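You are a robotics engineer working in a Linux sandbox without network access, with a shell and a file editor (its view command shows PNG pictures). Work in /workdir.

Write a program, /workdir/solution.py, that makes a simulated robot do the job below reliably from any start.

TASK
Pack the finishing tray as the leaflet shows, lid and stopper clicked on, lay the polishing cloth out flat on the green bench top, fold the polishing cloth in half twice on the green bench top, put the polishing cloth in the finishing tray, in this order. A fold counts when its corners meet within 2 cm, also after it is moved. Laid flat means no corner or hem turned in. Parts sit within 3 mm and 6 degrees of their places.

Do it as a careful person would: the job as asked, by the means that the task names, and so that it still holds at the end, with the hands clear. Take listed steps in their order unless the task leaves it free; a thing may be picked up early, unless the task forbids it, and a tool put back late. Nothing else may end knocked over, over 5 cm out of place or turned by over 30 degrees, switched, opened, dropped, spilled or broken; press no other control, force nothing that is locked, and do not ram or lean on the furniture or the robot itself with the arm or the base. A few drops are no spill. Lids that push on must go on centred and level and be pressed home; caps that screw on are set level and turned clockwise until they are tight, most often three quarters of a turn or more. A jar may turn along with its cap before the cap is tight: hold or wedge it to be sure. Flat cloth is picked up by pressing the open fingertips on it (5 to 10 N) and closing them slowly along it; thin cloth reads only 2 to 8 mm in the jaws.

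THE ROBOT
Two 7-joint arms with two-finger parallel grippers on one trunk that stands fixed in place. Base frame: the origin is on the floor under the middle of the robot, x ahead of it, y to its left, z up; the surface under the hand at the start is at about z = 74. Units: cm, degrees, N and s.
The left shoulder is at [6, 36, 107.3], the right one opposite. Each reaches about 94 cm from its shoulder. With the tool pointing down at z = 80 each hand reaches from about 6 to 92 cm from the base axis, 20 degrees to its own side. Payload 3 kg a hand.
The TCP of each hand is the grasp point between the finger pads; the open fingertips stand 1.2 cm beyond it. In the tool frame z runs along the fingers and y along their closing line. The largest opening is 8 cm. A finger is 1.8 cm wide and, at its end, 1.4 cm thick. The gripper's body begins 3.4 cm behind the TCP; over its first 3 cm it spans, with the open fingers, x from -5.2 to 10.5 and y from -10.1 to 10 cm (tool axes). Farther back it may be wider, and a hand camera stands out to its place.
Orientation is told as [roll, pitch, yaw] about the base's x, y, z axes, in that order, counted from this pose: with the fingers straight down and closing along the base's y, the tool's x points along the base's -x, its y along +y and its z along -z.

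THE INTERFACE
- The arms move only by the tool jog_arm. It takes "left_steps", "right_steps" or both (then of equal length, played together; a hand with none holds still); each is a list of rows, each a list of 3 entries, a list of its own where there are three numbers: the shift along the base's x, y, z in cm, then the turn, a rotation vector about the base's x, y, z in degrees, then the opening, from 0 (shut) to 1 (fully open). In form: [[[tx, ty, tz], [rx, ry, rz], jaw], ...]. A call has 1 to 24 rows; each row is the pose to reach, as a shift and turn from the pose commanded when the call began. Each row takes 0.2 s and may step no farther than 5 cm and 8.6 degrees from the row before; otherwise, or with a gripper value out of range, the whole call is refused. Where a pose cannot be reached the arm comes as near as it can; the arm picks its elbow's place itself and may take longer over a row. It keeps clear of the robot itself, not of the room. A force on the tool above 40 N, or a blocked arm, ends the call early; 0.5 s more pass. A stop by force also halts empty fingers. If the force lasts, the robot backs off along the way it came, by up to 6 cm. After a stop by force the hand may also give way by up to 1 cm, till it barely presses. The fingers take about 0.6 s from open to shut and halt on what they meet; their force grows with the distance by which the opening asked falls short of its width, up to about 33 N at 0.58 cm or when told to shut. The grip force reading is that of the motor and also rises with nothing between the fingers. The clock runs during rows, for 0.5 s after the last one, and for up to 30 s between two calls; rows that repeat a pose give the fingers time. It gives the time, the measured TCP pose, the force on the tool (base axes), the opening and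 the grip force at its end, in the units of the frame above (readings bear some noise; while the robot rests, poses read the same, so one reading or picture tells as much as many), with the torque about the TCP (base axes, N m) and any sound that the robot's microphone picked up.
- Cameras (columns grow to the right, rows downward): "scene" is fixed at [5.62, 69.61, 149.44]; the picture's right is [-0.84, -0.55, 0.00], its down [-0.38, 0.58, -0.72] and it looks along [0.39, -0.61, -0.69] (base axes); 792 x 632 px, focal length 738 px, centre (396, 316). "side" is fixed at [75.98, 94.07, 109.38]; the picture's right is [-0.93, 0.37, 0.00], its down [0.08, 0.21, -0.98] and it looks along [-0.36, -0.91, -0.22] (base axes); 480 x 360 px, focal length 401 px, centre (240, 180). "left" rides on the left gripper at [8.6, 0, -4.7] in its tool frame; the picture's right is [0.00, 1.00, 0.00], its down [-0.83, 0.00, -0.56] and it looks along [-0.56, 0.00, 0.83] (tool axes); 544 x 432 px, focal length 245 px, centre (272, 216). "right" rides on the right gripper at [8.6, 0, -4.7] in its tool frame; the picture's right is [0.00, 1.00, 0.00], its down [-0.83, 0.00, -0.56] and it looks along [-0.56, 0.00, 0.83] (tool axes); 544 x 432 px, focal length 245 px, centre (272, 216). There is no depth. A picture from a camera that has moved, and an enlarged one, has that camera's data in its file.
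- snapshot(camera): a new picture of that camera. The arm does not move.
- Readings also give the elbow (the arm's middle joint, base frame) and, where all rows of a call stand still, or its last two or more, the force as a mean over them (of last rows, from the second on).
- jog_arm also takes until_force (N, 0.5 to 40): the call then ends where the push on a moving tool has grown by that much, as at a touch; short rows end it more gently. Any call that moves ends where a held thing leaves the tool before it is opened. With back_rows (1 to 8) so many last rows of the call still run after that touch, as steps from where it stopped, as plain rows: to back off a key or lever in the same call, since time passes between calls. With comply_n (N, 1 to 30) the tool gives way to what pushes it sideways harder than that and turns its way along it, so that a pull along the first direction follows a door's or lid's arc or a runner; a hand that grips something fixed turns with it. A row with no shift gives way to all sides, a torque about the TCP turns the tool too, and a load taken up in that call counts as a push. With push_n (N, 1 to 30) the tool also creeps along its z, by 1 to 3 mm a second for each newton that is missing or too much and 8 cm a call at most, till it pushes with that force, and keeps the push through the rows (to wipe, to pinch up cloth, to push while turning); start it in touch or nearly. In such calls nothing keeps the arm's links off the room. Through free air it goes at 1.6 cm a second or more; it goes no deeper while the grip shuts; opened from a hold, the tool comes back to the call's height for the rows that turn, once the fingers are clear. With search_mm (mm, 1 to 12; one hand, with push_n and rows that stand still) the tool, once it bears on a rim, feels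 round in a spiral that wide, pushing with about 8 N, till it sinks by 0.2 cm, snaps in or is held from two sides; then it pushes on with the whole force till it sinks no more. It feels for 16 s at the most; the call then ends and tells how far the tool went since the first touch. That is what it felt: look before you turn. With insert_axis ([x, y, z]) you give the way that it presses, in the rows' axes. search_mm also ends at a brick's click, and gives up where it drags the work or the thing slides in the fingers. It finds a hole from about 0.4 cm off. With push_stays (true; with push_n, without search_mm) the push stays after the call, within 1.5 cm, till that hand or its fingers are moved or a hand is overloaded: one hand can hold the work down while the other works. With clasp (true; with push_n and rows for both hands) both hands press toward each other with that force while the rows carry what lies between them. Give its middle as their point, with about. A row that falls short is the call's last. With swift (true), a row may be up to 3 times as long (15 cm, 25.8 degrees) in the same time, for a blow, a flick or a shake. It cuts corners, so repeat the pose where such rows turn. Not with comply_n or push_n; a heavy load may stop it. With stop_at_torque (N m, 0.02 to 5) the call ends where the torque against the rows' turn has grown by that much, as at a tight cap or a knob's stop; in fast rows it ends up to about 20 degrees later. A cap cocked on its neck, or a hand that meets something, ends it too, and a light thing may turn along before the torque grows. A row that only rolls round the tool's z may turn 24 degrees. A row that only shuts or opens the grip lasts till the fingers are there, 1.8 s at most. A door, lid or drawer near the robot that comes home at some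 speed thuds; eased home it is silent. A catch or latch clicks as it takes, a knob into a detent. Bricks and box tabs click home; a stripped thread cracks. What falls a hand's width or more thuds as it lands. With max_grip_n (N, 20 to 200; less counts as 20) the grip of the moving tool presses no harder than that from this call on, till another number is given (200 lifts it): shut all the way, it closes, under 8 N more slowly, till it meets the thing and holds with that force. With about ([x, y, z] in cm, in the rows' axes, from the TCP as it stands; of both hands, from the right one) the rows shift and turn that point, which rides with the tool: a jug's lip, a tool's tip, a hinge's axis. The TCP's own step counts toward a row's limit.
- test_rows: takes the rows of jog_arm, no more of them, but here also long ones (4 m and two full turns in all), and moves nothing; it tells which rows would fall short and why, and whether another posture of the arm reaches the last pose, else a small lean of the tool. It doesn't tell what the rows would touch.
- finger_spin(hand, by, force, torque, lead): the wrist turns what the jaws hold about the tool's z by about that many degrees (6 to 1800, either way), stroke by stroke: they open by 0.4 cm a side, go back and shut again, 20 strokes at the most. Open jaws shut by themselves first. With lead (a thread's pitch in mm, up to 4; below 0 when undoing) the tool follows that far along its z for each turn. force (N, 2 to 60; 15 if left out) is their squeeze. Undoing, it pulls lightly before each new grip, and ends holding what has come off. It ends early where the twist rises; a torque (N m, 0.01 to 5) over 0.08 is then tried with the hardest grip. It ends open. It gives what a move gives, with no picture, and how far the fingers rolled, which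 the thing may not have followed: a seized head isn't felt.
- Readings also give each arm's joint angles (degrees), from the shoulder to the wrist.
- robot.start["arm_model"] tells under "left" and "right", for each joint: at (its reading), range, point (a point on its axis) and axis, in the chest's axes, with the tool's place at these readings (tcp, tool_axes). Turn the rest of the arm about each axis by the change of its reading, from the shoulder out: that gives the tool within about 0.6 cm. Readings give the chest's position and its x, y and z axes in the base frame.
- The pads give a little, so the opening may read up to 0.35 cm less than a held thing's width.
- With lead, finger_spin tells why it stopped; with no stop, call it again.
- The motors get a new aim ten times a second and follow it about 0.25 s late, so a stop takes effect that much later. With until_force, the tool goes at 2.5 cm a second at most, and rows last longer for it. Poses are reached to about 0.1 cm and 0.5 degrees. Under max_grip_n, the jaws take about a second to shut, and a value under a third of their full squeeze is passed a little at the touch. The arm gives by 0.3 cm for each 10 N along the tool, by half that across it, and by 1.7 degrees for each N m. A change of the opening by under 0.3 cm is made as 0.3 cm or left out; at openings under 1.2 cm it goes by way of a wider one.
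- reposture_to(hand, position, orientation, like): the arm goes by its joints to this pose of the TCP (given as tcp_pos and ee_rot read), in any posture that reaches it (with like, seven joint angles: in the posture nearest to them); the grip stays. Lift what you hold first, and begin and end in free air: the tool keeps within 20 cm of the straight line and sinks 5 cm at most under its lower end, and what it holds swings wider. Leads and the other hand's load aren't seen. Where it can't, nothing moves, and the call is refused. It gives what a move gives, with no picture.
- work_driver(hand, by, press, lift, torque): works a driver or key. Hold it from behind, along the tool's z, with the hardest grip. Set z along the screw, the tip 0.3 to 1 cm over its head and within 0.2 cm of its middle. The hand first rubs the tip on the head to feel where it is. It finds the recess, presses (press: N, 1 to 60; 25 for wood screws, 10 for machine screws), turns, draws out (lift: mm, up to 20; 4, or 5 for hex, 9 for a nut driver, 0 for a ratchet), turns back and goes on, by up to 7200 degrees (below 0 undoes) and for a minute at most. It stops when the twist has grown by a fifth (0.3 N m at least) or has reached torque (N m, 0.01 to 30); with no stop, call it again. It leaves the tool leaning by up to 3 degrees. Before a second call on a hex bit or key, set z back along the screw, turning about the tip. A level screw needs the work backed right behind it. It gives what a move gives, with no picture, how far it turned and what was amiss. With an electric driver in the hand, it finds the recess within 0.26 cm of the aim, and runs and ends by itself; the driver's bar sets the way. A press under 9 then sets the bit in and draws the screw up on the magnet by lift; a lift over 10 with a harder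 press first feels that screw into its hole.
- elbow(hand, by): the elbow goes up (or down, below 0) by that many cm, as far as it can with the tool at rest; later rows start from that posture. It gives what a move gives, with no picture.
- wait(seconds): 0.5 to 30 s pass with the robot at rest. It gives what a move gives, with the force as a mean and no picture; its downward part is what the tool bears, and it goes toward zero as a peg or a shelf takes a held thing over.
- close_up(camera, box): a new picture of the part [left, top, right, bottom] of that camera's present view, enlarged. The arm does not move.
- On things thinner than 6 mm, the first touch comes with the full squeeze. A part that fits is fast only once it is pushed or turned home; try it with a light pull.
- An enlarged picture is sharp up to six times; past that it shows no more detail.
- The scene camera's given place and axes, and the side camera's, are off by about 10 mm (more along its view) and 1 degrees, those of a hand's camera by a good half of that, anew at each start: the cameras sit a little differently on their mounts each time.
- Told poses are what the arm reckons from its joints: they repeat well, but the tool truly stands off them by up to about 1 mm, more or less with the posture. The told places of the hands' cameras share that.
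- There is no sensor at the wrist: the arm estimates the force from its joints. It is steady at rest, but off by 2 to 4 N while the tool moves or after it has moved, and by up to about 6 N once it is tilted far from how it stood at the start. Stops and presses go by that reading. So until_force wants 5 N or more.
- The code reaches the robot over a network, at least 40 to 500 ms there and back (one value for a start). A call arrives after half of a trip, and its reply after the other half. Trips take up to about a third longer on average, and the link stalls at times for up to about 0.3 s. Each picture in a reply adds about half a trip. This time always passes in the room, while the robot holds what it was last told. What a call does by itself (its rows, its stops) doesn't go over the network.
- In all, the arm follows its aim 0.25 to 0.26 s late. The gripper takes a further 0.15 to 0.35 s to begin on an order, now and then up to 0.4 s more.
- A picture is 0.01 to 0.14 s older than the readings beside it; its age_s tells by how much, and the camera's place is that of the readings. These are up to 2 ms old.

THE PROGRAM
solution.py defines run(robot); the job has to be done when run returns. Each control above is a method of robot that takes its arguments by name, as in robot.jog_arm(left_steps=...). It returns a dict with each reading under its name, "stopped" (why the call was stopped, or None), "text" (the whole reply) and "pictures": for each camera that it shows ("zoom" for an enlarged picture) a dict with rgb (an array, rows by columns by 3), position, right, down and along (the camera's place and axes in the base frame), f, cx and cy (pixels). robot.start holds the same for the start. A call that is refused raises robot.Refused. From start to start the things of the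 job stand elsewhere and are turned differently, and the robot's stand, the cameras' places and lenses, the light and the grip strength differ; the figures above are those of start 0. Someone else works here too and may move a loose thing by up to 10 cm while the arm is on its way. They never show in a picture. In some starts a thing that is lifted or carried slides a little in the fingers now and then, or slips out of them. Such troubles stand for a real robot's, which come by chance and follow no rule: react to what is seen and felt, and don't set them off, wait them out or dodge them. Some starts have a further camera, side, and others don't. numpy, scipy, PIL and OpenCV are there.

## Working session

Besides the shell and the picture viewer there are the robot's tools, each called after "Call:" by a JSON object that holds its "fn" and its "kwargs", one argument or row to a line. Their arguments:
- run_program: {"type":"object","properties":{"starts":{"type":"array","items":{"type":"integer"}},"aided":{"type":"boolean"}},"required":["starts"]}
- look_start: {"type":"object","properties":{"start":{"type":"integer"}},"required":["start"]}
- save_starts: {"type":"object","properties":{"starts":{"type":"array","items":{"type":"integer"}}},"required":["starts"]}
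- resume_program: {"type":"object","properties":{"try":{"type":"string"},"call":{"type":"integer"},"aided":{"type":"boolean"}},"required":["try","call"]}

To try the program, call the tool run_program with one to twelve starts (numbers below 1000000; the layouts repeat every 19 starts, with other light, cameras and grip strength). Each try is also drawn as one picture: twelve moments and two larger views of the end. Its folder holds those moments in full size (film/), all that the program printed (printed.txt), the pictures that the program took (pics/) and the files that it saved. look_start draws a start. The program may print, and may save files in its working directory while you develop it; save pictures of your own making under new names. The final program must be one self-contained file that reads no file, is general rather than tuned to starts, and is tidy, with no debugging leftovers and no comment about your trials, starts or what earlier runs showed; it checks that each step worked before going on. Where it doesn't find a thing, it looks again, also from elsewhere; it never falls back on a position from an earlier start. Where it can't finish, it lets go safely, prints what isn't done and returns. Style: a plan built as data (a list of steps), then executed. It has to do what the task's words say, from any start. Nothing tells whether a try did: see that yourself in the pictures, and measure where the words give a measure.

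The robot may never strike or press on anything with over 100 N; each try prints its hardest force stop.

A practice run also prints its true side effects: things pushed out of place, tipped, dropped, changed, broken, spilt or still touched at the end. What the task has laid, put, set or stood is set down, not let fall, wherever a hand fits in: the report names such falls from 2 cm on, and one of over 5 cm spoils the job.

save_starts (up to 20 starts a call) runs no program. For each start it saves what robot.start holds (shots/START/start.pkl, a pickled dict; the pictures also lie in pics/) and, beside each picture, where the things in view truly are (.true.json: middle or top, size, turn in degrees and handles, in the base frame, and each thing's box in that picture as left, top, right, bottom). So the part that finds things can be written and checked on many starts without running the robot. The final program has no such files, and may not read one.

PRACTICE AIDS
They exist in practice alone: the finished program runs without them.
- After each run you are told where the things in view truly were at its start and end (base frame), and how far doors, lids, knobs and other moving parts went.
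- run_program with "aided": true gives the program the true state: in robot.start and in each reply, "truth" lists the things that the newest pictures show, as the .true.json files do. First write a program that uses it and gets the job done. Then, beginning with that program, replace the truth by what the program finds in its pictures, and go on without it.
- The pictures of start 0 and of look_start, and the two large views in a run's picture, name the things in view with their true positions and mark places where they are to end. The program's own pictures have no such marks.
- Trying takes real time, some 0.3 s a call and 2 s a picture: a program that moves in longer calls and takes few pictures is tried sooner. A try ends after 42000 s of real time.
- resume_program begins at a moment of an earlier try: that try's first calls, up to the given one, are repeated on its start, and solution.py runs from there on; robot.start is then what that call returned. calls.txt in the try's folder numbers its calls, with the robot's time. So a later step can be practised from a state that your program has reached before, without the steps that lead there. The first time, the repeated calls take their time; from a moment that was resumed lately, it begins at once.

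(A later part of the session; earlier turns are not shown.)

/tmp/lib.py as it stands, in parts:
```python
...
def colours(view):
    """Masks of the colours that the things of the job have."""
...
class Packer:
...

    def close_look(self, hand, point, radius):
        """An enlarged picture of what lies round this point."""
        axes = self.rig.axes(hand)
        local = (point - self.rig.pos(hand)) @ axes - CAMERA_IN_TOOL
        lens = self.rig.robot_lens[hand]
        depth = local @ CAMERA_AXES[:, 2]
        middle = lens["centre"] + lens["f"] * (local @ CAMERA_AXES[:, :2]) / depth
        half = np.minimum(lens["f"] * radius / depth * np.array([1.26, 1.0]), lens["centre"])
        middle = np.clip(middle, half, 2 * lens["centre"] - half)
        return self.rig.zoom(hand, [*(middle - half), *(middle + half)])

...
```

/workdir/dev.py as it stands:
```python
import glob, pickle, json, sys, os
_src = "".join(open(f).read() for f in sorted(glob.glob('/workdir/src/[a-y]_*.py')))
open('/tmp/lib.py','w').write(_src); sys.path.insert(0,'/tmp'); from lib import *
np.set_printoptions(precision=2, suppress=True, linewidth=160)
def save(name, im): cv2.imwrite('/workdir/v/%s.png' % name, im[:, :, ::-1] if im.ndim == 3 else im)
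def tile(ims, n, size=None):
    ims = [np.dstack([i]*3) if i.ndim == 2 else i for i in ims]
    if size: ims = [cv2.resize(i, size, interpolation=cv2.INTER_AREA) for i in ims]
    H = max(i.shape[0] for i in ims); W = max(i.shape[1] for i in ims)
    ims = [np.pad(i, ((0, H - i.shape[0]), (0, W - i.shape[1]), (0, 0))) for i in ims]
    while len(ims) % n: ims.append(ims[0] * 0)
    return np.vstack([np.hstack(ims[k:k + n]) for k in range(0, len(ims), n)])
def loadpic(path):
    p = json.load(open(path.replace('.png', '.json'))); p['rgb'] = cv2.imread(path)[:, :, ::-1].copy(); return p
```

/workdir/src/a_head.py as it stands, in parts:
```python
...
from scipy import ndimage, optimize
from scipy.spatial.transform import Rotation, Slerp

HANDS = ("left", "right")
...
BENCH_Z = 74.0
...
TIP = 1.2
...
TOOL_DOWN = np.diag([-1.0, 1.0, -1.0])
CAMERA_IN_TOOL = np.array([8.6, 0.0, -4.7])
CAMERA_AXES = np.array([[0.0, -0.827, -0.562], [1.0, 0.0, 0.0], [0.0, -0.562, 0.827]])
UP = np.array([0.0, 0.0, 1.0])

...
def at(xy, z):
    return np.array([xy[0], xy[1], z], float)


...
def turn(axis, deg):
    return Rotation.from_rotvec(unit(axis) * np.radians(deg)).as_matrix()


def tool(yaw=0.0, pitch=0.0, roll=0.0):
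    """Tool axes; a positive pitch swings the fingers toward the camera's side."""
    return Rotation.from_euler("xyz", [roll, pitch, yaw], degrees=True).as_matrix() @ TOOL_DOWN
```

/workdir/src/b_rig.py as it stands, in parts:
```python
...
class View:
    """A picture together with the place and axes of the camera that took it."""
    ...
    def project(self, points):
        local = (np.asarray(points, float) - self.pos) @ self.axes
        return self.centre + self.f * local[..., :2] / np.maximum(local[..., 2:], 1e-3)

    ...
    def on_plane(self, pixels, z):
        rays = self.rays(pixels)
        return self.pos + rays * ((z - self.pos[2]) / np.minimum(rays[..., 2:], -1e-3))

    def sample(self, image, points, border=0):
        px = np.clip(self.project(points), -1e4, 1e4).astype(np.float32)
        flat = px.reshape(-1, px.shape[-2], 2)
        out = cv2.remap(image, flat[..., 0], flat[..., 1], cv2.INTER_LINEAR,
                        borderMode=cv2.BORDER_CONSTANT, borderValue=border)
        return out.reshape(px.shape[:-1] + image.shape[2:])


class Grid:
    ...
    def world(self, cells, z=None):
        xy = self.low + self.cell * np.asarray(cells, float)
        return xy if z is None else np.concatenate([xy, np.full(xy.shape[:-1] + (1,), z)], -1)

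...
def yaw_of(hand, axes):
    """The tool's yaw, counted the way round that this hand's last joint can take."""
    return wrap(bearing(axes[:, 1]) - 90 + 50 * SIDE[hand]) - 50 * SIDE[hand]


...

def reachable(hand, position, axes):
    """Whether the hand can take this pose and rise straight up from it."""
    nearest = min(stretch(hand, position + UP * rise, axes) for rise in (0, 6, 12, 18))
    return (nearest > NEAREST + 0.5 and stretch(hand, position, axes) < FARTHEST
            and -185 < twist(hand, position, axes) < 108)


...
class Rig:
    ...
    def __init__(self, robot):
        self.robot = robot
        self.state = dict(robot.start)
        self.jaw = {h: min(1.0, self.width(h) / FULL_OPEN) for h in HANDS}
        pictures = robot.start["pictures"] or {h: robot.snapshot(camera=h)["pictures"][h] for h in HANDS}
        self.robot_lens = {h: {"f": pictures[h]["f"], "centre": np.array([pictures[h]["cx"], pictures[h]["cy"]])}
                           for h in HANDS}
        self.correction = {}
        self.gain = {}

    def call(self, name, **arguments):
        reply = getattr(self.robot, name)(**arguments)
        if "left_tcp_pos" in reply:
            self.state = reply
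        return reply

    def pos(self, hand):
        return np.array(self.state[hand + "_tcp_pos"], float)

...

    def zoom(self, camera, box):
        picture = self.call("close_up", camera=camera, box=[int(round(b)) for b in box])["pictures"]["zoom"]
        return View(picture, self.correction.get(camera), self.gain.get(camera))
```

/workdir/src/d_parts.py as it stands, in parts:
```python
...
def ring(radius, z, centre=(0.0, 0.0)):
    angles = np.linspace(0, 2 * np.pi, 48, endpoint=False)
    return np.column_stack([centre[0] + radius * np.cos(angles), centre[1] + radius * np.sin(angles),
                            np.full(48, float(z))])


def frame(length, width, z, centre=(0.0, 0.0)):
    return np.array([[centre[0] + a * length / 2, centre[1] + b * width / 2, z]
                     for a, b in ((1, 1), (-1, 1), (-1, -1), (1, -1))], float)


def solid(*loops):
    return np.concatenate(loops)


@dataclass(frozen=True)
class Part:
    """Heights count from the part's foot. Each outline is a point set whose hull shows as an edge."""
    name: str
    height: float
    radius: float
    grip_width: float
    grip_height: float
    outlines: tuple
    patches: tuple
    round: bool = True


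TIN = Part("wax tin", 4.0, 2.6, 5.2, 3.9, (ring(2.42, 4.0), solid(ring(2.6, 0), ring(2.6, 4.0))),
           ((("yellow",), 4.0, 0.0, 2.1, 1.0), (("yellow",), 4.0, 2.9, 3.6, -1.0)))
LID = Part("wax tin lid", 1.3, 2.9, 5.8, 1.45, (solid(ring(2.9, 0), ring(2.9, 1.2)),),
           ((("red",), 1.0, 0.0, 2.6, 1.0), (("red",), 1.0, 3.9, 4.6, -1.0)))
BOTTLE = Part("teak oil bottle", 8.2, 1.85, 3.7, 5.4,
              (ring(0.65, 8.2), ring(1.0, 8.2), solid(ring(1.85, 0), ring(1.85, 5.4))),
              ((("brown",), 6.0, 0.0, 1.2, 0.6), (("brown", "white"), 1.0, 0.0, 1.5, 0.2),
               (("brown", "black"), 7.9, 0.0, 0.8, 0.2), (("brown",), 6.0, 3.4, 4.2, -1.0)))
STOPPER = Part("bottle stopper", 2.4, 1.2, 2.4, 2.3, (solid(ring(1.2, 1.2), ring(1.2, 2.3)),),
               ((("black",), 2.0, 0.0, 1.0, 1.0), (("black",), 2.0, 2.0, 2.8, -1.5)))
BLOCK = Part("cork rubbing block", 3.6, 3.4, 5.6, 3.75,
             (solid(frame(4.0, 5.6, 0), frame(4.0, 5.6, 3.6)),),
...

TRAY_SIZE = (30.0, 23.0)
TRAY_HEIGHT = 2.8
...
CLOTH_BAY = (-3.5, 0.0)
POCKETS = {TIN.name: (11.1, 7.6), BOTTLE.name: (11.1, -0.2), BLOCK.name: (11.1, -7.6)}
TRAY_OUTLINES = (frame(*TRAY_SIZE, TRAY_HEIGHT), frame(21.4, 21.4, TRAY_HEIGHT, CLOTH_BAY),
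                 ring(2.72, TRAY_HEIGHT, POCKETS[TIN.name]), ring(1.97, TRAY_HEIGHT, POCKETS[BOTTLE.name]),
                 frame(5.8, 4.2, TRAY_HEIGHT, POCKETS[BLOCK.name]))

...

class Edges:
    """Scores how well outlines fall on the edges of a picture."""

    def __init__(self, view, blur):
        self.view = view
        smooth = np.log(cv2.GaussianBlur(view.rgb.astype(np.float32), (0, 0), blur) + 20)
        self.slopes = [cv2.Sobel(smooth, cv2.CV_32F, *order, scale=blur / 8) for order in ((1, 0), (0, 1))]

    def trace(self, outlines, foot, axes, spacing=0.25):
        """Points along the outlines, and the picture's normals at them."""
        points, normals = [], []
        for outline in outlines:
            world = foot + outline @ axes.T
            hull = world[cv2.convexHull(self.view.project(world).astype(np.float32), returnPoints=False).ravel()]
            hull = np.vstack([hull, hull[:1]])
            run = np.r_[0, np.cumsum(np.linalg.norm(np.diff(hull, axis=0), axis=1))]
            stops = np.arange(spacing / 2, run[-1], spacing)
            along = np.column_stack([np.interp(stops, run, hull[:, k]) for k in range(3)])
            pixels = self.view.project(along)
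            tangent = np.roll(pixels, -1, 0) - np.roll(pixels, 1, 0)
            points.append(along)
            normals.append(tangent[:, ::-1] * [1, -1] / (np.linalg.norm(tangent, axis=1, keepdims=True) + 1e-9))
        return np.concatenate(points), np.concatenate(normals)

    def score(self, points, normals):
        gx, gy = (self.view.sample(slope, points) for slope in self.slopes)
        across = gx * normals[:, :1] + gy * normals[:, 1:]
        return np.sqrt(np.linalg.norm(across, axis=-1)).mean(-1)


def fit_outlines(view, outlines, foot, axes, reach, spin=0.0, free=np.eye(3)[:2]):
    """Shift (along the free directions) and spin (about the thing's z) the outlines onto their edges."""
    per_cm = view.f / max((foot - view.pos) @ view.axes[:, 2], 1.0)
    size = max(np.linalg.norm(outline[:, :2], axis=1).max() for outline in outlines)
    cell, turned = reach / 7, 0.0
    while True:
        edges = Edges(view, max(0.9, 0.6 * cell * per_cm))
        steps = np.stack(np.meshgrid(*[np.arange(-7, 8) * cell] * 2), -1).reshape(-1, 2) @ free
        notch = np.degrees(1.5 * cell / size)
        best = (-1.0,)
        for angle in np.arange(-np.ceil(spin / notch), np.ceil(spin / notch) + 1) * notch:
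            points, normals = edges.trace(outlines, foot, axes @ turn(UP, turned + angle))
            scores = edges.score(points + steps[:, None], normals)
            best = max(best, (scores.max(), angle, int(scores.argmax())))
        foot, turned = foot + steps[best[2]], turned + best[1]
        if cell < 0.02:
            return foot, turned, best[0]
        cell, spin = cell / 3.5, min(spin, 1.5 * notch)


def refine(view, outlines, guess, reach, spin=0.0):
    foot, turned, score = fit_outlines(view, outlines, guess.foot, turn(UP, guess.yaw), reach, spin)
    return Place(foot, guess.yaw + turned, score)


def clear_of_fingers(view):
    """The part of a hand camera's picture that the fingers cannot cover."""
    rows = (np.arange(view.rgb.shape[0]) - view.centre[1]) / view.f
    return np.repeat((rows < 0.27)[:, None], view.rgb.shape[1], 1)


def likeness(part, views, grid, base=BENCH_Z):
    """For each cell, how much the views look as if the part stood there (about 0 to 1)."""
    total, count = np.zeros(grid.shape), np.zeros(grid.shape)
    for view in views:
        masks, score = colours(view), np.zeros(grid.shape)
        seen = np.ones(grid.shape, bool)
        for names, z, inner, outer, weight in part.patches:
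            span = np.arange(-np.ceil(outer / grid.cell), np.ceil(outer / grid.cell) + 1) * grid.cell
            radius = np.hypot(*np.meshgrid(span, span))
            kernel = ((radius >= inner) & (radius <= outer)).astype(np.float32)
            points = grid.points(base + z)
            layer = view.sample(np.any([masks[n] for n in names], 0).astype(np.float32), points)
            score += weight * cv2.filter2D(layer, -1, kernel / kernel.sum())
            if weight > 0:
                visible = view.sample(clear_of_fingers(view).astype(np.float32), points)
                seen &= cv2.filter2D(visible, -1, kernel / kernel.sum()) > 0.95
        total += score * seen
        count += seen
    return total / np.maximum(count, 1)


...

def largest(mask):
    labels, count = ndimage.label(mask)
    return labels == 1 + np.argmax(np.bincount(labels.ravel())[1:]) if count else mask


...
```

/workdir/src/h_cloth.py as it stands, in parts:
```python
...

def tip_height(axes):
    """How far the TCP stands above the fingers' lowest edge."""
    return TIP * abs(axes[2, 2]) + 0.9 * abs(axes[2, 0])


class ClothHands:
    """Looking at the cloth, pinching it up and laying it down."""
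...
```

```bash
cd /workdir && grep -n "" runs/006_start14/log.txt | sed -n '50,73p' | cut -c1-300; ls runs/006_start14/pics | grep png | tr '\n' ' '; echo; python3 - <<'E'
import json,glob
for s in range(19):
    t=json.load(open(glob.glob(f'/workdir/shots/{s}/pics/*scene*.true.json')[0]))['things']
    d={}
    for f in glob.glob(f'/workdir/shots/{s}/pics/*.true.json'):
        for x in json.load(open(f))['things']:
            d[(x['name'],'top' in x)]=x
    out=[]
    for n in ['wax tin','wax tin lid','teak oil bottle','bottle stopper','cork rubbing block','polishing cloth','leaflet','finishing tray']:
        x=d.get((n,False)); out.append('%s %s'%(n.split()[-1][:5], '%5.1f,%5.1f'%tuple(x['centre'][:2]) if x else '     -     '))
    b=d[('green bench top',True)]['top']
    print('%2d'%s,'bench',b[:2],' | '.join(out), 'side' if glob.glob(f'/workdir/shots/{s}/pics/*side.png') else '')
E
```

```text
50:#82  t=160 (1s) r [67.83, -43.9, 82.74] [0.2, 0.1, -1.8] w3.55 F[0.3, -2.4, -0.8]  
51:#83  t=162 (3s) r [67.87, -43.95, 80.6] [0.7, 0.0, -1.3] w3.55 F[-0.6, -1.5, 0.9] stopped in row 9 (right hand): the force on the tool changed by as much as  
52:#84  t=164 (2s) r [67.87, -43.95, 80.59] [0.9, 0.5, -1.3] w5.15 F[-1.8, -2.1, 1.8]  
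53:#85  t=165 (1s) r [67.87, -43.91, 89.64] [0.8, 0.4, -1.3] w5.15 F[-0.5, -2.5, -1.6]  
54:teak oil bottle short 0.02
55:#86  t=170 (3s) r [57.9, 19.72, 85.44] [-0.2, -0.2, 37.7] w4.52 F[0.0, -2.8, 1.4]  
56:#88  t=172 (1s) r [54.75, 17.3, 79.09] [0.3, 0.1, 37.7] w4.52 F[-0.9, -1.5, 0.4]  
57:#90  t=174 (1s) r [54.83, 17.25, 88.04] [0.3, 0.1, 37.7] w4.52 F[-1.2, -1.2, -0.5]  
58:#91  t=175 (1s) l [44.04, 47.98, 115.96] [0.1, 0.3, -0.2] w8.00 F[0.5, 0.2, 0.4] r [54.8, 17.26, 104.03] [0.3, 0.1, 37.7] w4.52 F[-0.5, -1.7, -1.6]  
59:#92  t=179 (2s) l [51.97, 27.0, 112.01] [0.1, -4.8, -0.2] w8.00 F[1.3, -0.4, -0.5] r [51.97, -26.98, 112.08] [0.1, -4.8, -0.4] w8.00 F[-0.2, -0.4, -0.4]  
60:#95  t=181 (1s) l [46.02, 26.94, 112.02] [0.2, 27.5, 0.2] w8.00 F[1.4, -1.1, -0.2] r [46.04, -27.02, 111.95] [-0.2, 27.6, 0.3] w8.00 F[-0.8, -1.1, -2.0]  
61:#98  t=185 (2s) r [44.01, -47.96, 116.01] [0.0, 0.3, -0.1] w8.00 F[-0.2, -0.3, -1.2]  
62:#99  t=188 (2s) l [59.22, 24.12, 85.52] [-0.1, -15.0, 6.1] w4.41 F[1.5, 0.0, 1.0]  
63:#101  t=190 (1s) l [54.98, 23.58, 79.03] [-0.1, -14.9, 6.1] w4.41 F[-0.4, -0.2, -0.2]  
64:#103  t=192 (1s) l [55.12, 23.53, 76.62] [-0.1, -14.9, 6.1] w4.41 F[1.6, 0.7, -0.1]  
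65:#104  t=194 (1s) l [55.09, 23.51, 76.9] [-0.1, -15.0, 6.1] w1.09 F[0.5, -3.0, -0.5] stopped in row 2 (left hand): the force on the tool passed its limit at 46  {'stops so far': '1, the hardest at 46 N'}
66:#105  t=196 (2s) l [55.2, 23.59, 76.88] [-0.2, -15.2, 6.2] w4.41 F[0.3, -0.6, 0.3]  {'stops so far': '1, the hardest at 46 N'}
67:#106  t=197 (1s) l [54.94, 23.47, 88.04] [-0.1, -15.2, 6.1] w4.41 F[1.4, -0.9, -1.3]  {'stops so far': '1, the hardest at 46 N'}
68:#107  t=199 (1s) l [54.98, 23.48, 104.05] [-0.2, -15.2, 6.2] w4.41 F[0.6, -0.7, -0.6] r [43.96, -47.96, 116.03] [0.0, 0.4, -0.1] w8.00 F[0.3, -0.3, 1.6]  {'stops so far': '1, the hardest at 46 N'}
69:#108  t=201 (1s) l [51.98, 26.98, 111.99] [-0.1, -5.2, -0.1] w8.00 F[0.4, -1.9, -2.0] r [51.99, -27.0, 111.97] [-0.4, -4.9, -0.2] w8.00 F[-0.2, -1.4, 0.0]  {'stops so far': '1, the hardest at 46 N'}
70:#111  t=203 (1s) l [46.08, 26.97, 112.03] [0.4, 28.1, 0.2] w8.00 F[1.7, -0.8, -0.4] r [46.02, -27.02, 112.08] [0.6, 27.8, 0.3] w8.00 F[0.1, -0.4, -0.5]  {'stops so far': '1, the hardest at 46 N'}
71:#114  t=207 (2s) r [43.97, -48.03, 115.91] [0.0, 0.0, -0.2] w8.00 F[-0.5, -2.2, 0.2]  {'stops so far': '1, the hardest at 46 N'}
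72:#115  t=210 (2s) l [60.24, 23.88, 85.44] [-0.3, -14.8, -3.6] w4.45 F[1.1, 0.4, -0.8]  {'stops so far': '1, the hardest at 46 N'}
73:#117  t=213 (1s) l [56.16, 24.12, 79.15] [0.2, -14.9, -3.2] w4.45 F[-0.6, -1.6, -0.1]  {'stops so far': '1, the hardest at 46 N'}
000_left.png 000_right.png 000_scene.png 000_side.png 003_left.png 004_right.png 007_left.png 008_right.png 011_left.png 012_right.png 014_left.png 015_right.png 018_left.png 019_right.png 021_left.png 022_right.png 025_left.png 026_right.png 028_left.png 029_right.png 034_left.png 035_right.png 038_left.png 039_right.png 047_zoom.png 049_zoom.png 053_zoom.png 057_right.png 058_zoom.png 067_zoom.png 070_zoom.png 073_zoom.png 076_zoom.png 077_zoom.png 086_zoom.png 089_zoom.png 092_zoom.png 096_right.png 097_zoom.png 105_zoom.png 108_zoom.png 112_left.png 113_right.png 115_left.png 116_right.png 120_zoom.png 122_zoom.png 130_left.png 131_right.png 134_left.png 135_right.png 138_zoom.png 140_zoom.png 144_zoom.png 153_zoom.png 155_zoom.png 160_left.png 161_right.png 163_left.png 164_right.png 167_zoom.png 170_zoom.png 174_left.png 175_right.png 177_left.png 178_right.png 182_zoom.png 184_zoom.png 187_zoom.png 191_zoom.png 192_zoom.png 200_zoom.png 202_zoom.png 205_zoom.png 209_right.png 210_zoom.png 220_left.png 221_right.png 223_left.png 224_right.png 
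 0 bench [58.5, -10.0] tin  37.1, 35.8 | lid  39.0, 20.8 | bottl  62.5, 32.5 | stopp  46.8, 15.8 | block  49.5,  9.6 | cloth  69.9, 19.3 | leafl  74.0,-16.7 | tray  47.0,-43.0 side
 1 bench [53.5, -10.0] tin  41.3, 23.8 | lid  26.8, 16.2 | bottl  25.4, 25.8 | stopp  43.8, 13.6 | block  39.0, -2.0 | cloth  61.5, 20.0 | leafl  69.6,-12.4 | tray  42.0,-43.0 side
 2 bench [63.5, 5.0] tin  40.1, 36.7 | lid  49.4, 39.3 | bottl  66.0, 49.0 | stopp  46.2, 15.9 | block  61.5, 20.6 | cloth  70.7, 36.4 | leafl  82.1,  0.1 | tray  52.0,-28.0 side
 3 bench [63.5, -5.0] tin  41.2,  6.1 | lid  42.4, 29.3 | bottl  45.6, 40.6 | stopp  53.4, 28.2 | block  51.9, 17.8 | cloth  76.8, 24.9 | leafl  79.2,-12.7 | tray  52.0,-38.0 side
 4 bench [63.5, -15.0] tin  46.9, 28.8 | lid  39.9, 18.5 | bottl  62.5, 27.2 | stopp  55.4, 25.5 | block  50.4,  2.7 | cloth  75.5, 12.7 | leafl  80.6,-20.0 | tray  52.0,-48.0 side
 5 bench [63.5, -5.0] tin  39.2, 30.2 | lid  46.0,  6.1 | bottl  44.2, 38.5 | stopp  51.8, 19.8 | block  60.6, 13.8 | cloth  70.0, 27.8 | leafl  79.3,-15.7 | tray  52.0,-38.0 side
 6 bench [53.5, -5.0] tin  42.0, 30.2 | lid  27.3, 20.9 | bottl  41.4, 37.8 | stopp  34.4, -0.7 | block  36.2, 15.8 | cloth  62.4, 24.0 | leafl  70.4,-11.2 | tray  42.0,-38.0 side
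 7 bench [48.5, -10.0] tin  29.3, -3.5 | lid  26.8, 17.4 | bottl  46.2, 30.6 | stopp  38.8, -3.5 | block  35.7, 16.3 | cloth  60.0, 20.0 | leafl  66.1,-18.1 | tray  37.0,-43.0 side
 8 bench [58.5, -15.0] tin  36.8, -3.3 | lid  31.6, 19.7 | bottl  38.7,  8.9 | stopp  47.7, 16.9 | block  46.9,  9.8 | cloth  68.0, 18.8 | leafl  74.7,-19.3 | tray  47.0,-48.0 side
 9 bench [53.5, -5.0] tin  28.3, 30.2 | lid  39.0,  7.1 | bottl  38.7, 27.4 | stopp  43.7, 30.6 | block  45.3, 40.1 | cloth  64.7, 28.2 | leafl  70.1, -8.0 | tray  42.0,-38.0 side
10 bench [53.5, -5.0] tin  36.2, 40.7 | lid  37.2, 13.6 | bottl  27.4, 34.9 | stopp  27.2, 15.5 | block  33.9,  2.5 | cloth  64.7, 24.9 | leafl  72.4,-13.3 | tray  42.0,-38.0 side
11 bench [48.5, -5.0] tin  35.5, 15.5 | lid  35.6, -1.7 | bottl  33.9, 34.9 | stopp  24.4, 19.5 | block  34.9, 26.1 | cloth  60.5, 25.8 | leafl  64.7,-12.7 | tray  37.0,-38.0 side
12 bench [48.5, -15.0] tin  32.9, -5.3 | lid  21.8, -0.5 | bottl  32.7, 13.3 | stopp  25.7, 18.1 | block  24.9, 10.2 | cloth  59.1, 15.1 | leafl  67.1,-21.7 | tray  37.0,-48.0 side
13 bench [63.5, -15.0] tin  53.4, 26.7 | lid  48.2,-11.5 | bottl  34.5, 27.0 | stopp  43.3, -2.0 | block  52.6,  1.8 | cloth  74.9, 14.7 | leafl  81.3,-20.0 | tray  52.0,-48.0 side
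14 bench [68.5, -10.0] tin  45.1, 26.6 | lid  64.7,  3.3 | bottl  44.7,  0.8 | stopp  54.8, 17.4 | block  47.2, 14.4 | cloth  71.0, 27.2 | leafl  87.3,-27.1 | tray  57.0,-43.0 side
15 bench [63.5, -5.0] tin  41.6, 39.0 | lid  47.1, 26.5 | bottl  50.1, -4.0 | stopp  36.8, 14.9 | block  50.7, 36.7 | cloth  74.2, 30.5 | leafl      -      | tray      -      side
16 bench [58.5, -10.0] tin  41.6, 20.6 | lid  29.9, 21.5 | bottl  51.8,  2.2 | stopp  39.3,  5.8 | block  45.7, -1.2 | cloth  68.3, 22.1 | leafl  75.5,-19.2 | tray  47.0,-43.0 side
17 bench [63.5, -5.0] tin  44.6, 35.7 | lid  53.1, 13.9 | bottl  60.7, 37.8 | stopp  37.4,  9.3 | block  47.9, 26.5 | cloth  74.0, 25.0 | leafl      -      | tray      -      side
18 bench [63.5, -10.0] tin  35.2, 33.2 | lid  40.8, 14.3 | bottl  52.9, 20.9 | stopp  51.5, 11.6 | block  50.2,  5.0 | cloth  73.1, 21.1 | leafl  80.8,-18.9 | tray  52.0,-43.0 side
```

```bash
cd /workdir && python3 - <<'E'
from dev import *
ims=[]
for r,ns in (("006_start14",[105,108,120,122,138,140,144,153,155,167,170,182,184,187,191,192]),):
    for n in ns:
        im=cv2.imread(f'runs/{r}/pics/{n:03d}_zoom.png')[:,:,::-1].copy()
        im=cv2.resize(im,(340,270),interpolation=cv2.INTER_AREA); cv2.putText(im,str(n),(5,20),0,0.7,(255,255,0),2); ims.append(im)
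save('a',tile(ims,4))
E
```

```text
(no output)
```

View /workdir/v/a.png

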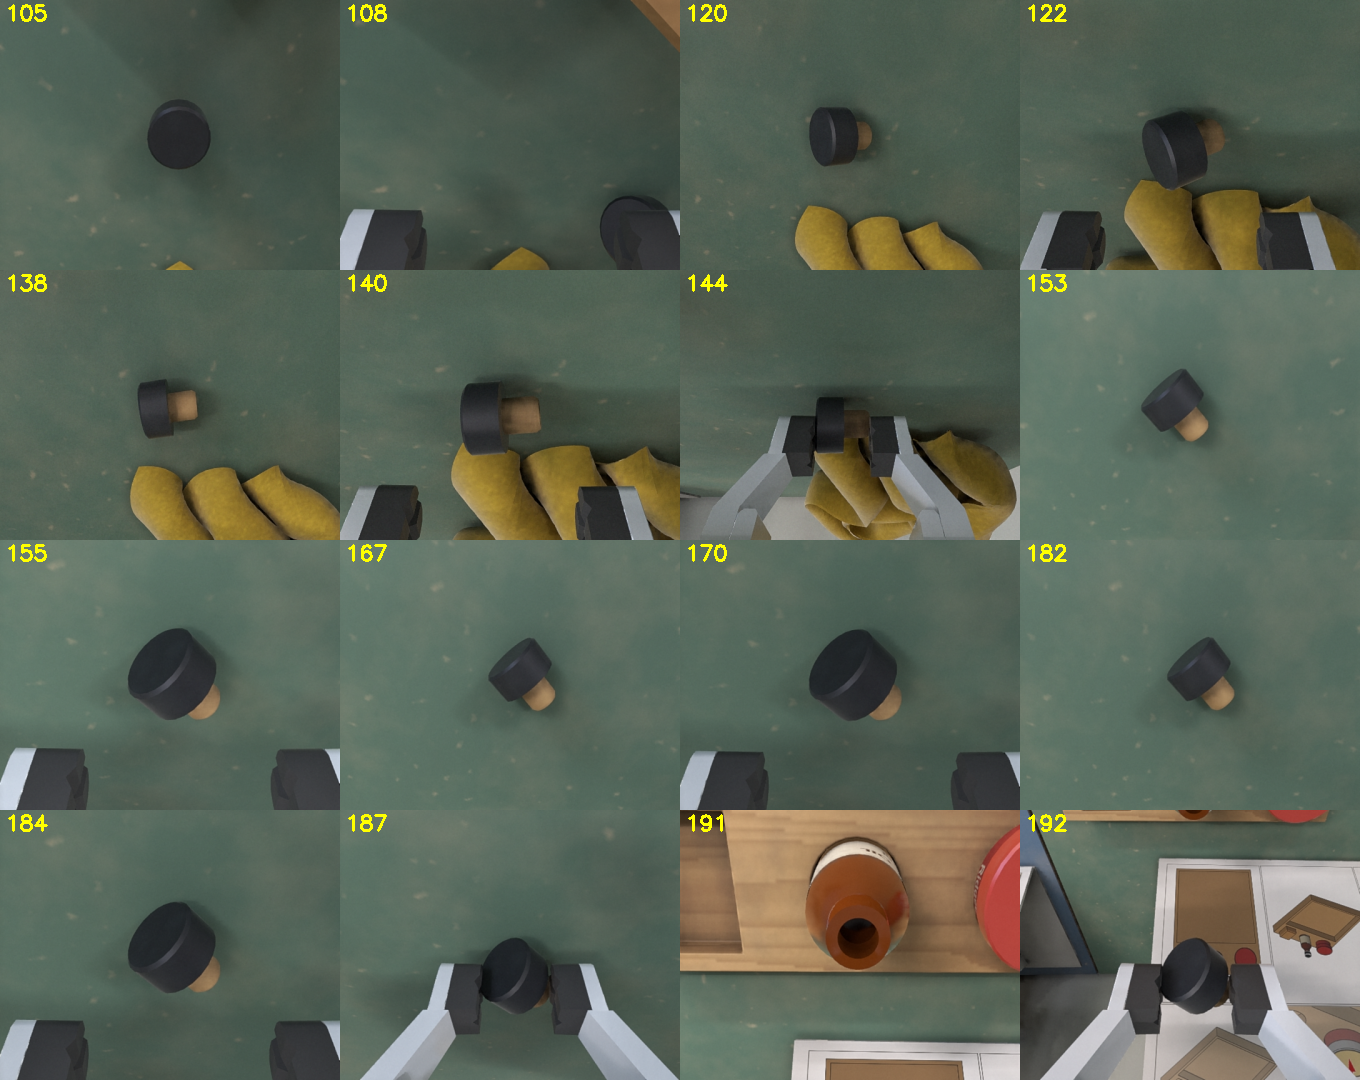

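```bash
cd /workdir && ls runs/006_start2/pics | grep -E "(left|right).png" | tail -14 | tr '\n' ' '; python3 - <<'E'
from dev import *
fs=sorted(glob.glob('runs/006_start2/pics/*left.png')+glob.glob('runs/006_start2/pics/*right.png'))[-4:]
ims=[cv2.imread(f)[:,:,::-1] for f in fs]
save('a',tile(ims,2))
E
```

```text
139_right.png 159_left.png 160_right.png 162_left.png 163_right.png 175_left.png 176_right.png 178_left.png 179_right.png 194_right.png 204_left.png 205_right.png 208_left.png 209_right.png 
```

View /workdir/v/a.png

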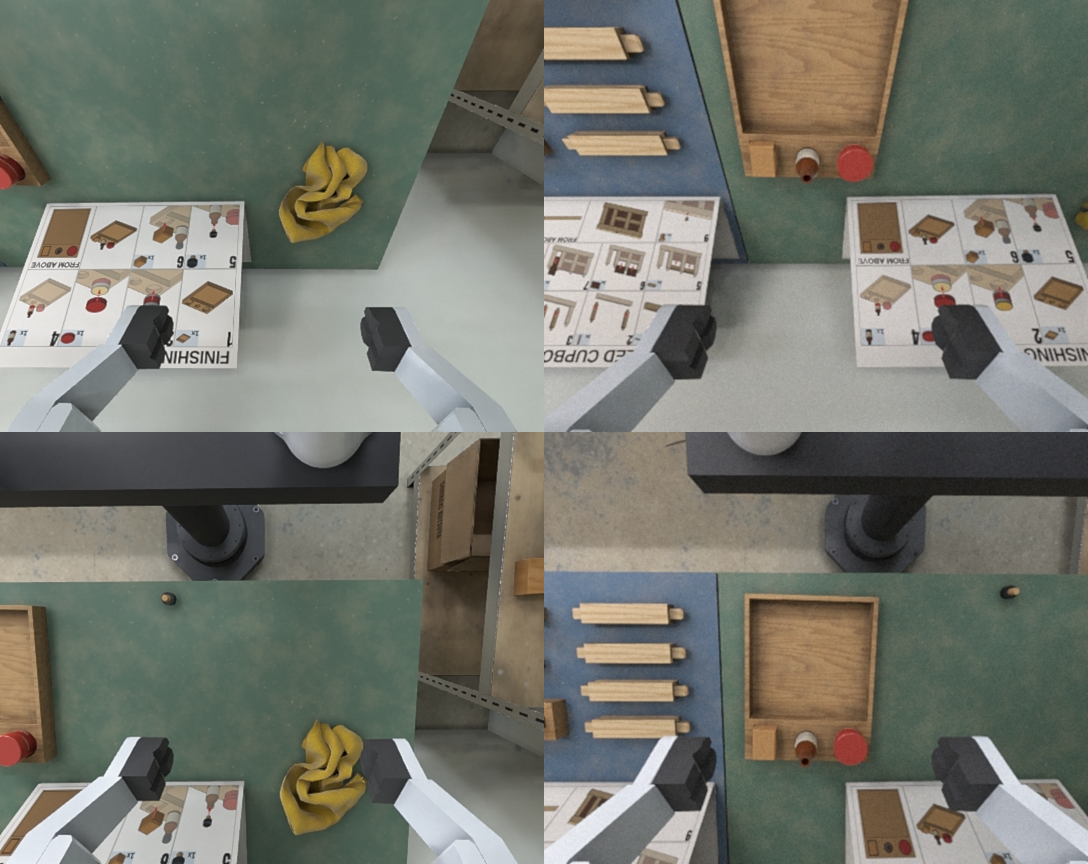

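```bash
cd /workdir && cp -r src src_old1 && python3 - <<'E'
import re
def sub(path, old, new, count=1):
    s=open(path).read(); assert old in s, (path, old[:60]); open(path,'w').write(s.replace(old,new,count))

# ---- head
sub('src/a_head.py','UP = np.array([0.0, 0.0, 1.0])','AHEAD, LEFTWARD, UP = np.eye(3)')
sub('src/a_head.py','from scipy.spatial.transform import Rotation, Slerp','from scipy.spatial.transform import Rotation')
sub('src/a_head.py','''def tool(yaw''','''def angle_between(first, second):
    return np.degrees(Rotation.from_matrix(second @ first.T).magnitude())


def tool(yaw''')
sub('src/a_head.py','''    return Rotation.from_euler("xyz", [roll, pitch, yaw], degrees=True).as_matrix() @ TOOL_DOWN
''','''    return Rotation.from_euler("xyz", [roll, pitch, yaw], degrees=True).as_matrix() @ TOOL_DOWN


def tip_height(axes):
    """How far the TCP stands above the fingers' lowest edge."""
    return TIP * abs(axes[2, 2]) + 0.9 * abs(axes[2, 0])
''')
sub('src/h_cloth.py','''def tip_height(axes):
    """How far the TCP stands above the fingers' lowest edge."""
    return TIP * abs(axes[2, 2]) + 0.9 * abs(axes[2, 0])


''','')

# ---- rig
sub('src/b_rig.py','''def reachable(''','''def between(hand, first, last, share):
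    """Tool axes on the way from first to last, turning the way round that the last joint can take."""
    yaws = yaw_of(hand, first), yaw_of(hand, last)
    leans = turn(UP, -yaws[0]) @ first, turn(UP, -yaws[1]) @ last
    change = Rotation.from_matrix(leans[1] @ leans[0].T).as_rotvec()
    return turn(UP, yaws[0] + share * (yaws[1] - yaws[0])) @ Rotation.from_rotvec(share * change).as_matrix() @ leans[0]


def reachable(''')
sub('src/b_rig.py','''        self.robot_lens = {h: {"f": pictures[h]["f"], "centre": np.array([pictures[h]["cx"], pictures[h]["cy"]])}
                           for h in HANDS}
        self.correction = {}
        self.gain = {}
''','''        self.lens = {h: (pictures[h]["f"], np.array([pictures[h]["cx"], pictures[h]["cy"]])) for h in HANDS}
        self.correction = {}
        self.gain = {}
        self.heard = ""
''')
sub('src/b_rig.py','''            self.state = reply
''','''            self.state = reply
        self.heard += str(reply.get("heard") or "")
''')
s=open('src/b_rig.py').read()
s=s[:s.index('    def zoom(')]+'''    def close_look(self, hand, point, radius):
        """An enlarged picture, from the hand's camera, of what lies round this point."""
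        local = ((point - self.pos(hand)) @ self.axes(hand) - CAMERA_IN_TOOL) @ CAMERA_AXES
        focal, centre = self.lens[hand]
        half = min(focal * radius / local[2] / centre[1], 1.0) * centre
        middle = np.clip(centre + focal * local[:2] / local[2], half, 2 * centre - half)
        box = [int(round(edge)) for edge in (*(middle - half), *(middle + half))]
        picture = self.call("close_up", camera=hand, box=box)["pictures"]["zoom"]
        return View(picture, self.correction.get(hand), self.gain.get(hand))
'''
open('src/b_rig.py','w').write(s)

# ---- parts
s=open('src/d_parts.py').read()
a=s.index('@dataclass(frozen=True)'); b=s.index('TRAY_SIZE =')
s=s[:a]+'''def drum(radius, low, high):
    return solid(ring(radius, low), ring(radius, high))


@dataclass(frozen=True, eq=False)
class Part:
    """Heights count from the part's foot.

    grip and head are (width, height) of the places to hold it by when it stands and when it has fallen.
    Each outline is a point set whose hull shows as an edge; each paint is one whose hull has these colours.
    A patch (colours, height, inner radius, outer radius, weight) is a ring that tells the part from afar.
    """
    name: str
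    height: float
    radius: float
    grip: tuple
    outlines: tuple
    paints: tuple
    patches: tuple
    round: bool = True
    head: tuple = None
    tilts: tuple = (0,)


TIN = Part("wax tin", 4.0, 2.6, (5.2, 3.9), (ring(2.42, 4.0), drum(2.6, 0, 4.0)),
           ((("yellow",), ring(2.42, 4.0)),),
           (((("yellow",), 4.0, 0.0, 2.1, 1.0), (("yellow",), 4.0, 2.9, 3.6, -1.0)),))
LID = Part("wax tin lid", 1.3, 2.9, (5.8, 1.45), (drum(2.9, 0, 1.2),),
           ((("red",), drum(2.9, 0, 1.2)),),
           (((("red",), 1.0, 0.0, 2.6, 1.0), (("red",), 1.0, 3.9, 4.6, -1.0)),))
BOTTLE = Part("teak oil bottle", 8.2, 1.85, (3.7, 5.4), (ring(0.65, 8.2), ring(1.0, 8.2), drum(1.85, 0, 5.4)),
              ((("brown", "white"), solid(drum(1.85, 0, 5.4), ring(1.0, 6.8))), (("brown", "black"), drum(1.0, 6.8, 8.2))),
              (((("brown",), 6.0, 0.0, 1.2, 0.6), (("brown", "white"), 1.0, 0.0, 1.5, 0.2),
                (("brown", "black"), 7.9, 0.0, 0.8, 0.2), (("brown",), 6.0, 3.4, 4.2, -1.0)),
               ((("brown", "white"), 1.9, 0.0, 1.7, 0.45), (("brown",), 1.9, 0.0, 4.0, 1.0),
                (("brown", "white"), 1.9, 5.2, 6.0, -1.5))),
              head=(2.0, 7.7), tilts=(0, 90))
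STOPPER = Part("bottle stopper", 2.4, 1.2, (2.4, 2.3), (drum(1.2, 1.2, 2.3),),
               ((("black",), drum(1.2, 1.2, 2.35)), (("tan",), drum(0.63, 0, 1.2))),
               (((("black",), 2.0, 0.0, 1.0, 1.0), (("black",), 2.0, 2.0, 2.8, -1.5)),
                ((("black", "tan"), 1.2, 0.0, 1.0, 0.4), (("black",), 1.2, 0.0, 1.3, 0.8),
                 (("black",), 1.2, 2.1, 2.7, -1.5))),
               head=(2.4, 1.8), tilts=(0, 90, 180))
BLOCK = Part("cork rubbing block", 3.6, 3.4, (5.6, 3.75), (solid(frame(4.0, 5.6, 0), frame(4.0, 5.6, 3.6)),),
             ((("tan",), solid(frame(4.0, 5.6, 0), frame(4.0, 5.6, 3.6))),),
             (((("tan",), 3.4, 0.0, 1.9, 0.5), (("tan",), 0.2, 0.0, 1.9, 0.5), (("tan",), 1.8, 4.8, 5.6, -1.0)),),
             round=False)
PARTS = (TIN, LID, BOTTLE, STOPPER, BLOCK)

'''+s[b:]
s=s.replace('''POCKETS = {TIN.name: (11.1, 7.6), BOTTLE.name: (11.1, -0.2), BLOCK.name: (11.1, -7.6)}''',
'''POCKETS = {TIN: (11.1, 7.6), BOTTLE: (11.1, -0.2), BLOCK: (11.1, -7.6)}
CAP_SEATS = {LID: (TIN, 3.15), STOPPER: (BOTTLE, 7.0)}''')
s=s.replace('POCKETS[TIN.name]','POCKETS[TIN]').replace('POCKETS[BOTTLE.name]','POCKETS[BOTTLE]').replace('POCKETS[BLOCK.name]','POCKETS[BLOCK]')
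a=s.index('@dataclass\nclass Place'); b=s.index('class Edges')
s=s[:a]+'''@dataclass
class Place:
    """Where a thing is: the middle of its foot, its turn, and its tilt toward the way it is turned."""
    foot: np.ndarray
    yaw: float = 0.0
    tilt: float = 0.0
    score: float = 0.0

    @property
    def axes(self):
        return turn(UP, self.yaw) @ turn(LEFTWARD, self.tilt)

    def point(self, xy=(0.0, 0.0), z=0.0):
        return self.foot + self.axes @ at(xy, z)


def resting(part, ground, yaw=0.0, tilt=0.0):
    """The place of the part when it rests with its middle over this point."""
    place = Place(np.zeros(3), yaw, tilt)
    lowest = (np.concatenate([solid(*part.outlines), [[0, 0, 0], [0, 0, part.height]]]) @ place.axes[2]).min()
    return Place(ground - at(place.point(z=part.height / 2), lowest), yaw, tilt)


'''+s[b:]
a=s.index('def fit_outlines'); b=s.index('def clear_of_fingers')
s=s[:a]+'''def fit_outlines(view, outlines, foot, axes, reach, spin=0.0, free=np.eye(3)[:2]):
    """Shift the outlines along the two free directions, and spin them about the third, onto their edges."""
    middle = solid(*outlines).mean(0)
    outlines = [outline - middle for outline in outlines]
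    pivot, pole = foot + axes @ middle, np.cross(*free)
    per_cm = view.f / max((pivot - view.pos) @ view.axes[:, 2], 1.0)
    size = np.linalg.norm(solid(*outlines), axis=1).max()
    cell, turned = reach / 7, 0.0
    while True:
        edges = Edges(view, max(0.9, 0.6 * cell * per_cm))
        steps = np.stack(np.meshgrid(*[np.arange(-7, 8) * cell] * 2), -1).reshape(-1, 2) @ free
        notch = np.degrees(1.5 * cell / size)
        best = (-1.0,)
        for angle in np.arange(-np.ceil(spin / notch), np.ceil(spin / notch) + 1) * notch:
            points, normals = edges.trace(outlines, pivot, turn(pole, turned + angle) @ axes)
            scores = edges.score(points + steps[:, None], normals)
            best = max(best, (scores.max(), angle, int(scores.argmax())))
        pivot, turned = pivot + steps[best[2]], turned + best[1]
        if cell < 0.02:
            return pivot - turn(pole, turned) @ axes @ middle, turned, best[0]
        cell, spin = cell / 3.5, min(spin, 1.5 * notch)


def refine(view, outlines, guess, reach, spin=0.0):
    foot, turned, score = fit_outlines(view, outlines, guess.foot, guess.axes, reach, spin)
    return Place(foot, guess.yaw + turned, guess.tilt, score)


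def overlap(view, seen, scale, part, place):
    """For each pixel, how well the part's colours match the seen ones with the part's middle shifted there."""
    middle = view.project(place.point(z=part.height / 2))
    hulls = [(view.project(place.foot + points @ place.axes.T) - middle) * scale for _, points in part.paints]
    half = int(np.abs(solid(*hulls)).max()) + 7
    eye = (view.pos - place.foot) @ place.axes[:, 2]
    labels = np.zeros((2 * half + 1,) * 2, np.uint8)
    for k in np.argsort([-abs(points[:, 2].mean() - eye) for _, points in part.paints]):
        cv2.fillConvexPoly(labels, cv2.convexHull(np.round(16 * (hulls[k] + half)).astype(np.int32)), int(k) + 1, shift=4)
    near = ndimage.binary_dilation(labels, iterations=6)
    common = stray = 0.0
    for k, layer in enumerate(seen):
        elsewhere = near & ((labels == 0) | (part is STOPPER) & (labels != k + 1))
        common = common + cv2.filter2D(layer, -1, (labels == k + 1).astype(np.float32), borderType=cv2.BORDER_CONSTANT)
        stray = stray + cv2.filter2D(layer, -1, elsewhere.astype(np.float32), borderType=cv2.BORDER_CONSTANT)
    return common / (np.count_nonzero(labels) + stray)


def recognise(view, part, ground, reach=3.0):
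    """The part's exact place and attitude near this point of the ground, or None."""
    scale = min(1.0, 9 * np.linalg.norm(view.pos - ground) / view.f)
    masks = colours(view)
    seen = [cv2.resize(np.any([masks[n] for n in names], 0).astype(np.float32), None, fx=scale, fy=scale,
                       interpolation=cv2.INTER_AREA) for names, _ in part.paints]
    pixels = (np.moveaxis(np.indices(seen[0].shape)[::-1], 0, -1) + 0.5) / scale - 0.5
    attitudes = [(yaw, tilt) for tilt in part.tilts
                 for yaw in (range(0, 360, 15) if tilt == 90 else [0] if part.round else range(0, 180, 10))]
    best = Place(ground)
    for span in (reach, 1.0):
        found = []
        for yaw, tilt in attitudes:
            place = resting(part, ground, yaw, tilt)
            spots = view.on_plane(pixels, place.point(z=part.height / 2)[2])[..., :2]
            score = overlap(view, seen, scale, part, place) * (np.linalg.norm(spots - ground[:2], axis=-1) < span)
            found.append((score.max(), yaw, tilt, spots.reshape(-1, 2)[score.argmax()]))
        score, yaw, tilt, xy = max(found, key=lambda match: match[0])
        ground = at(xy, ground[2])
        best = resting(part, ground, yaw, tilt)
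    if score < 0.4:
        return None
    outlines = part.outlines + ((part.paints[1][1],) if best.tilt else ())
    best = refine(view, outlines, best, 0.6, 0.0 if part.round and best.tilt != 90 else 15.0)
    return best if best.score > 0.15 else None


'''+s[b:]
a=s.index('def likeness'); b=s.index('def largest')
s=s[:a]+'''def likeness(patches, views, grid, ground):
    """For each cell, how much the views look as if a part with these patches were there (about 0 to 1)."""
    total, count = np.zeros(grid.shape), np.zeros(grid.shape)
    for view in views:
        masks, score = colours(view), np.zeros(grid.shape)
        seen = np.ones(grid.shape, bool)
        for names, z, inner, outer, weight in patches:
            span = np.arange(-np.ceil(outer / grid.cell), np.ceil(outer / grid.cell) + 1) * grid.cell
            radius = np.hypot(*np.meshgrid(span, span))
            kernel = ((radius >= inner) & (radius <= outer)).astype(np.float32)
            points = grid.points(BENCH_Z + z)
            layer = view.sample(np.any([masks[n] for n in names], 0).astype(np.float32), points)
            score += weight * cv2.filter2D(layer * (ground | (weight > 0)), -1, kernel / kernel.sum())
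            if weight > 0:
                visible = view.sample(clear_of_fingers(view).astype(np.float32), points)
                seen &= cv2.filter2D(visible, -1, kernel / kernel.sum()) > 0.95
        total += score * seen
        count += seen
    return total / np.maximum(count, 1)


def spot(part, views, grid, allowed):
    """The part's rough place among the allowed cells, or None."""
    ground = ndimage.binary_fill_holes(allowed)
    for patches in part.patches:
        score = ndimage.gaussian_filter(likeness(patches, views, grid, ground), 0.25 / grid.cell) * allowed
        cell = np.unravel_index(np.argmax(score), score.shape)
        if score[cell] > 0.5:
            return Place(grid.world(cell, BENCH_Z), score=score[cell])
    return None


'''+s[b:]
open('src/d_parts.py','w').write(s)
E
cat > t6.py <<'E'
from dev import *
import time
S=pickle.load(open('runs/006_start14/site.pkl','rb'))
ims=[]
for n,h,xy in [(105,'right',(54.8,17.3)),(120,'left',(55.2,23.6)),(122,'left',(55.2,23.6)),(138,'left',(56.2,24.1)),(153,'right',(48,-4)),(155,'right',(48,-4)),(167,'right',(49,-5)),(182,'right',(47,-3))]:
    v=View(loadpic(f'runs/006_start14/pics/{n:03d}_zoom.png'),S['corr'][h],S['gain'][h])
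    t=time.time(); p=recognise(v,STOPPER,at(xy,74)); print(n,p,round(time.time()-t,2))
    im=v.rgb.copy()
    if p:
        for _,o in STOPPER.paints:
            cv2.polylines(im,[cv2.convexHull(v.project(p.foot+o@p.axes.T).astype(np.int32))],True,(255,0,0),1)
    ims.append(im)
save('a',tile(ims,4,(340,270)))
E
python3 t6.py
```

```text
105 Place(foot=array([54.76, 17.31, 74.  ]), yaw=np.float64(0.0), tilt=0, score=np.float64(0.3933588537650837)) 0.28
120 Place(foot=array([55.03, 23.53, 74.  ]), yaw=np.float64(0.0), tilt=0, score=np.float64(0.23766591597244044)) 0.3
122 Place(foot=array([56.92, 24.55, 75.2 ]), yaw=np.float64(228.3117515682065), tilt=90, score=np.float64(0.18743642268224922)) 0.25
138 Place(foot=array([56.52, 25.39, 75.2 ]), yaw=np.float64(274.47850744232153), tilt=90, score=np.float64(0.32789613413543917)) 0.34
153 Place(foot=array([49.24, -3.34, 75.2 ]), yaw=np.float64(245.67739267108584), tilt=90, score=np.float64(0.2951703708414368)) 0.3
155 Place(foot=array([49.16, -3.35, 75.2 ]), yaw=np.float64(246.59137378176368), tilt=90, score=np.float64(0.27638113581604296)) 0.23
167 Place(foot=array([49.23, -3.33, 75.2 ]), yaw=np.float64(245.67739267108584), tilt=90, score=np.float64(0.2949308897674978)) 0.31
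182 Place(foot=array([49.17, -3.35, 75.2 ]), yaw=np.float64(246.04298511535697), tilt=90, score=np.float64(0.29838745679825207)) 0.31
```

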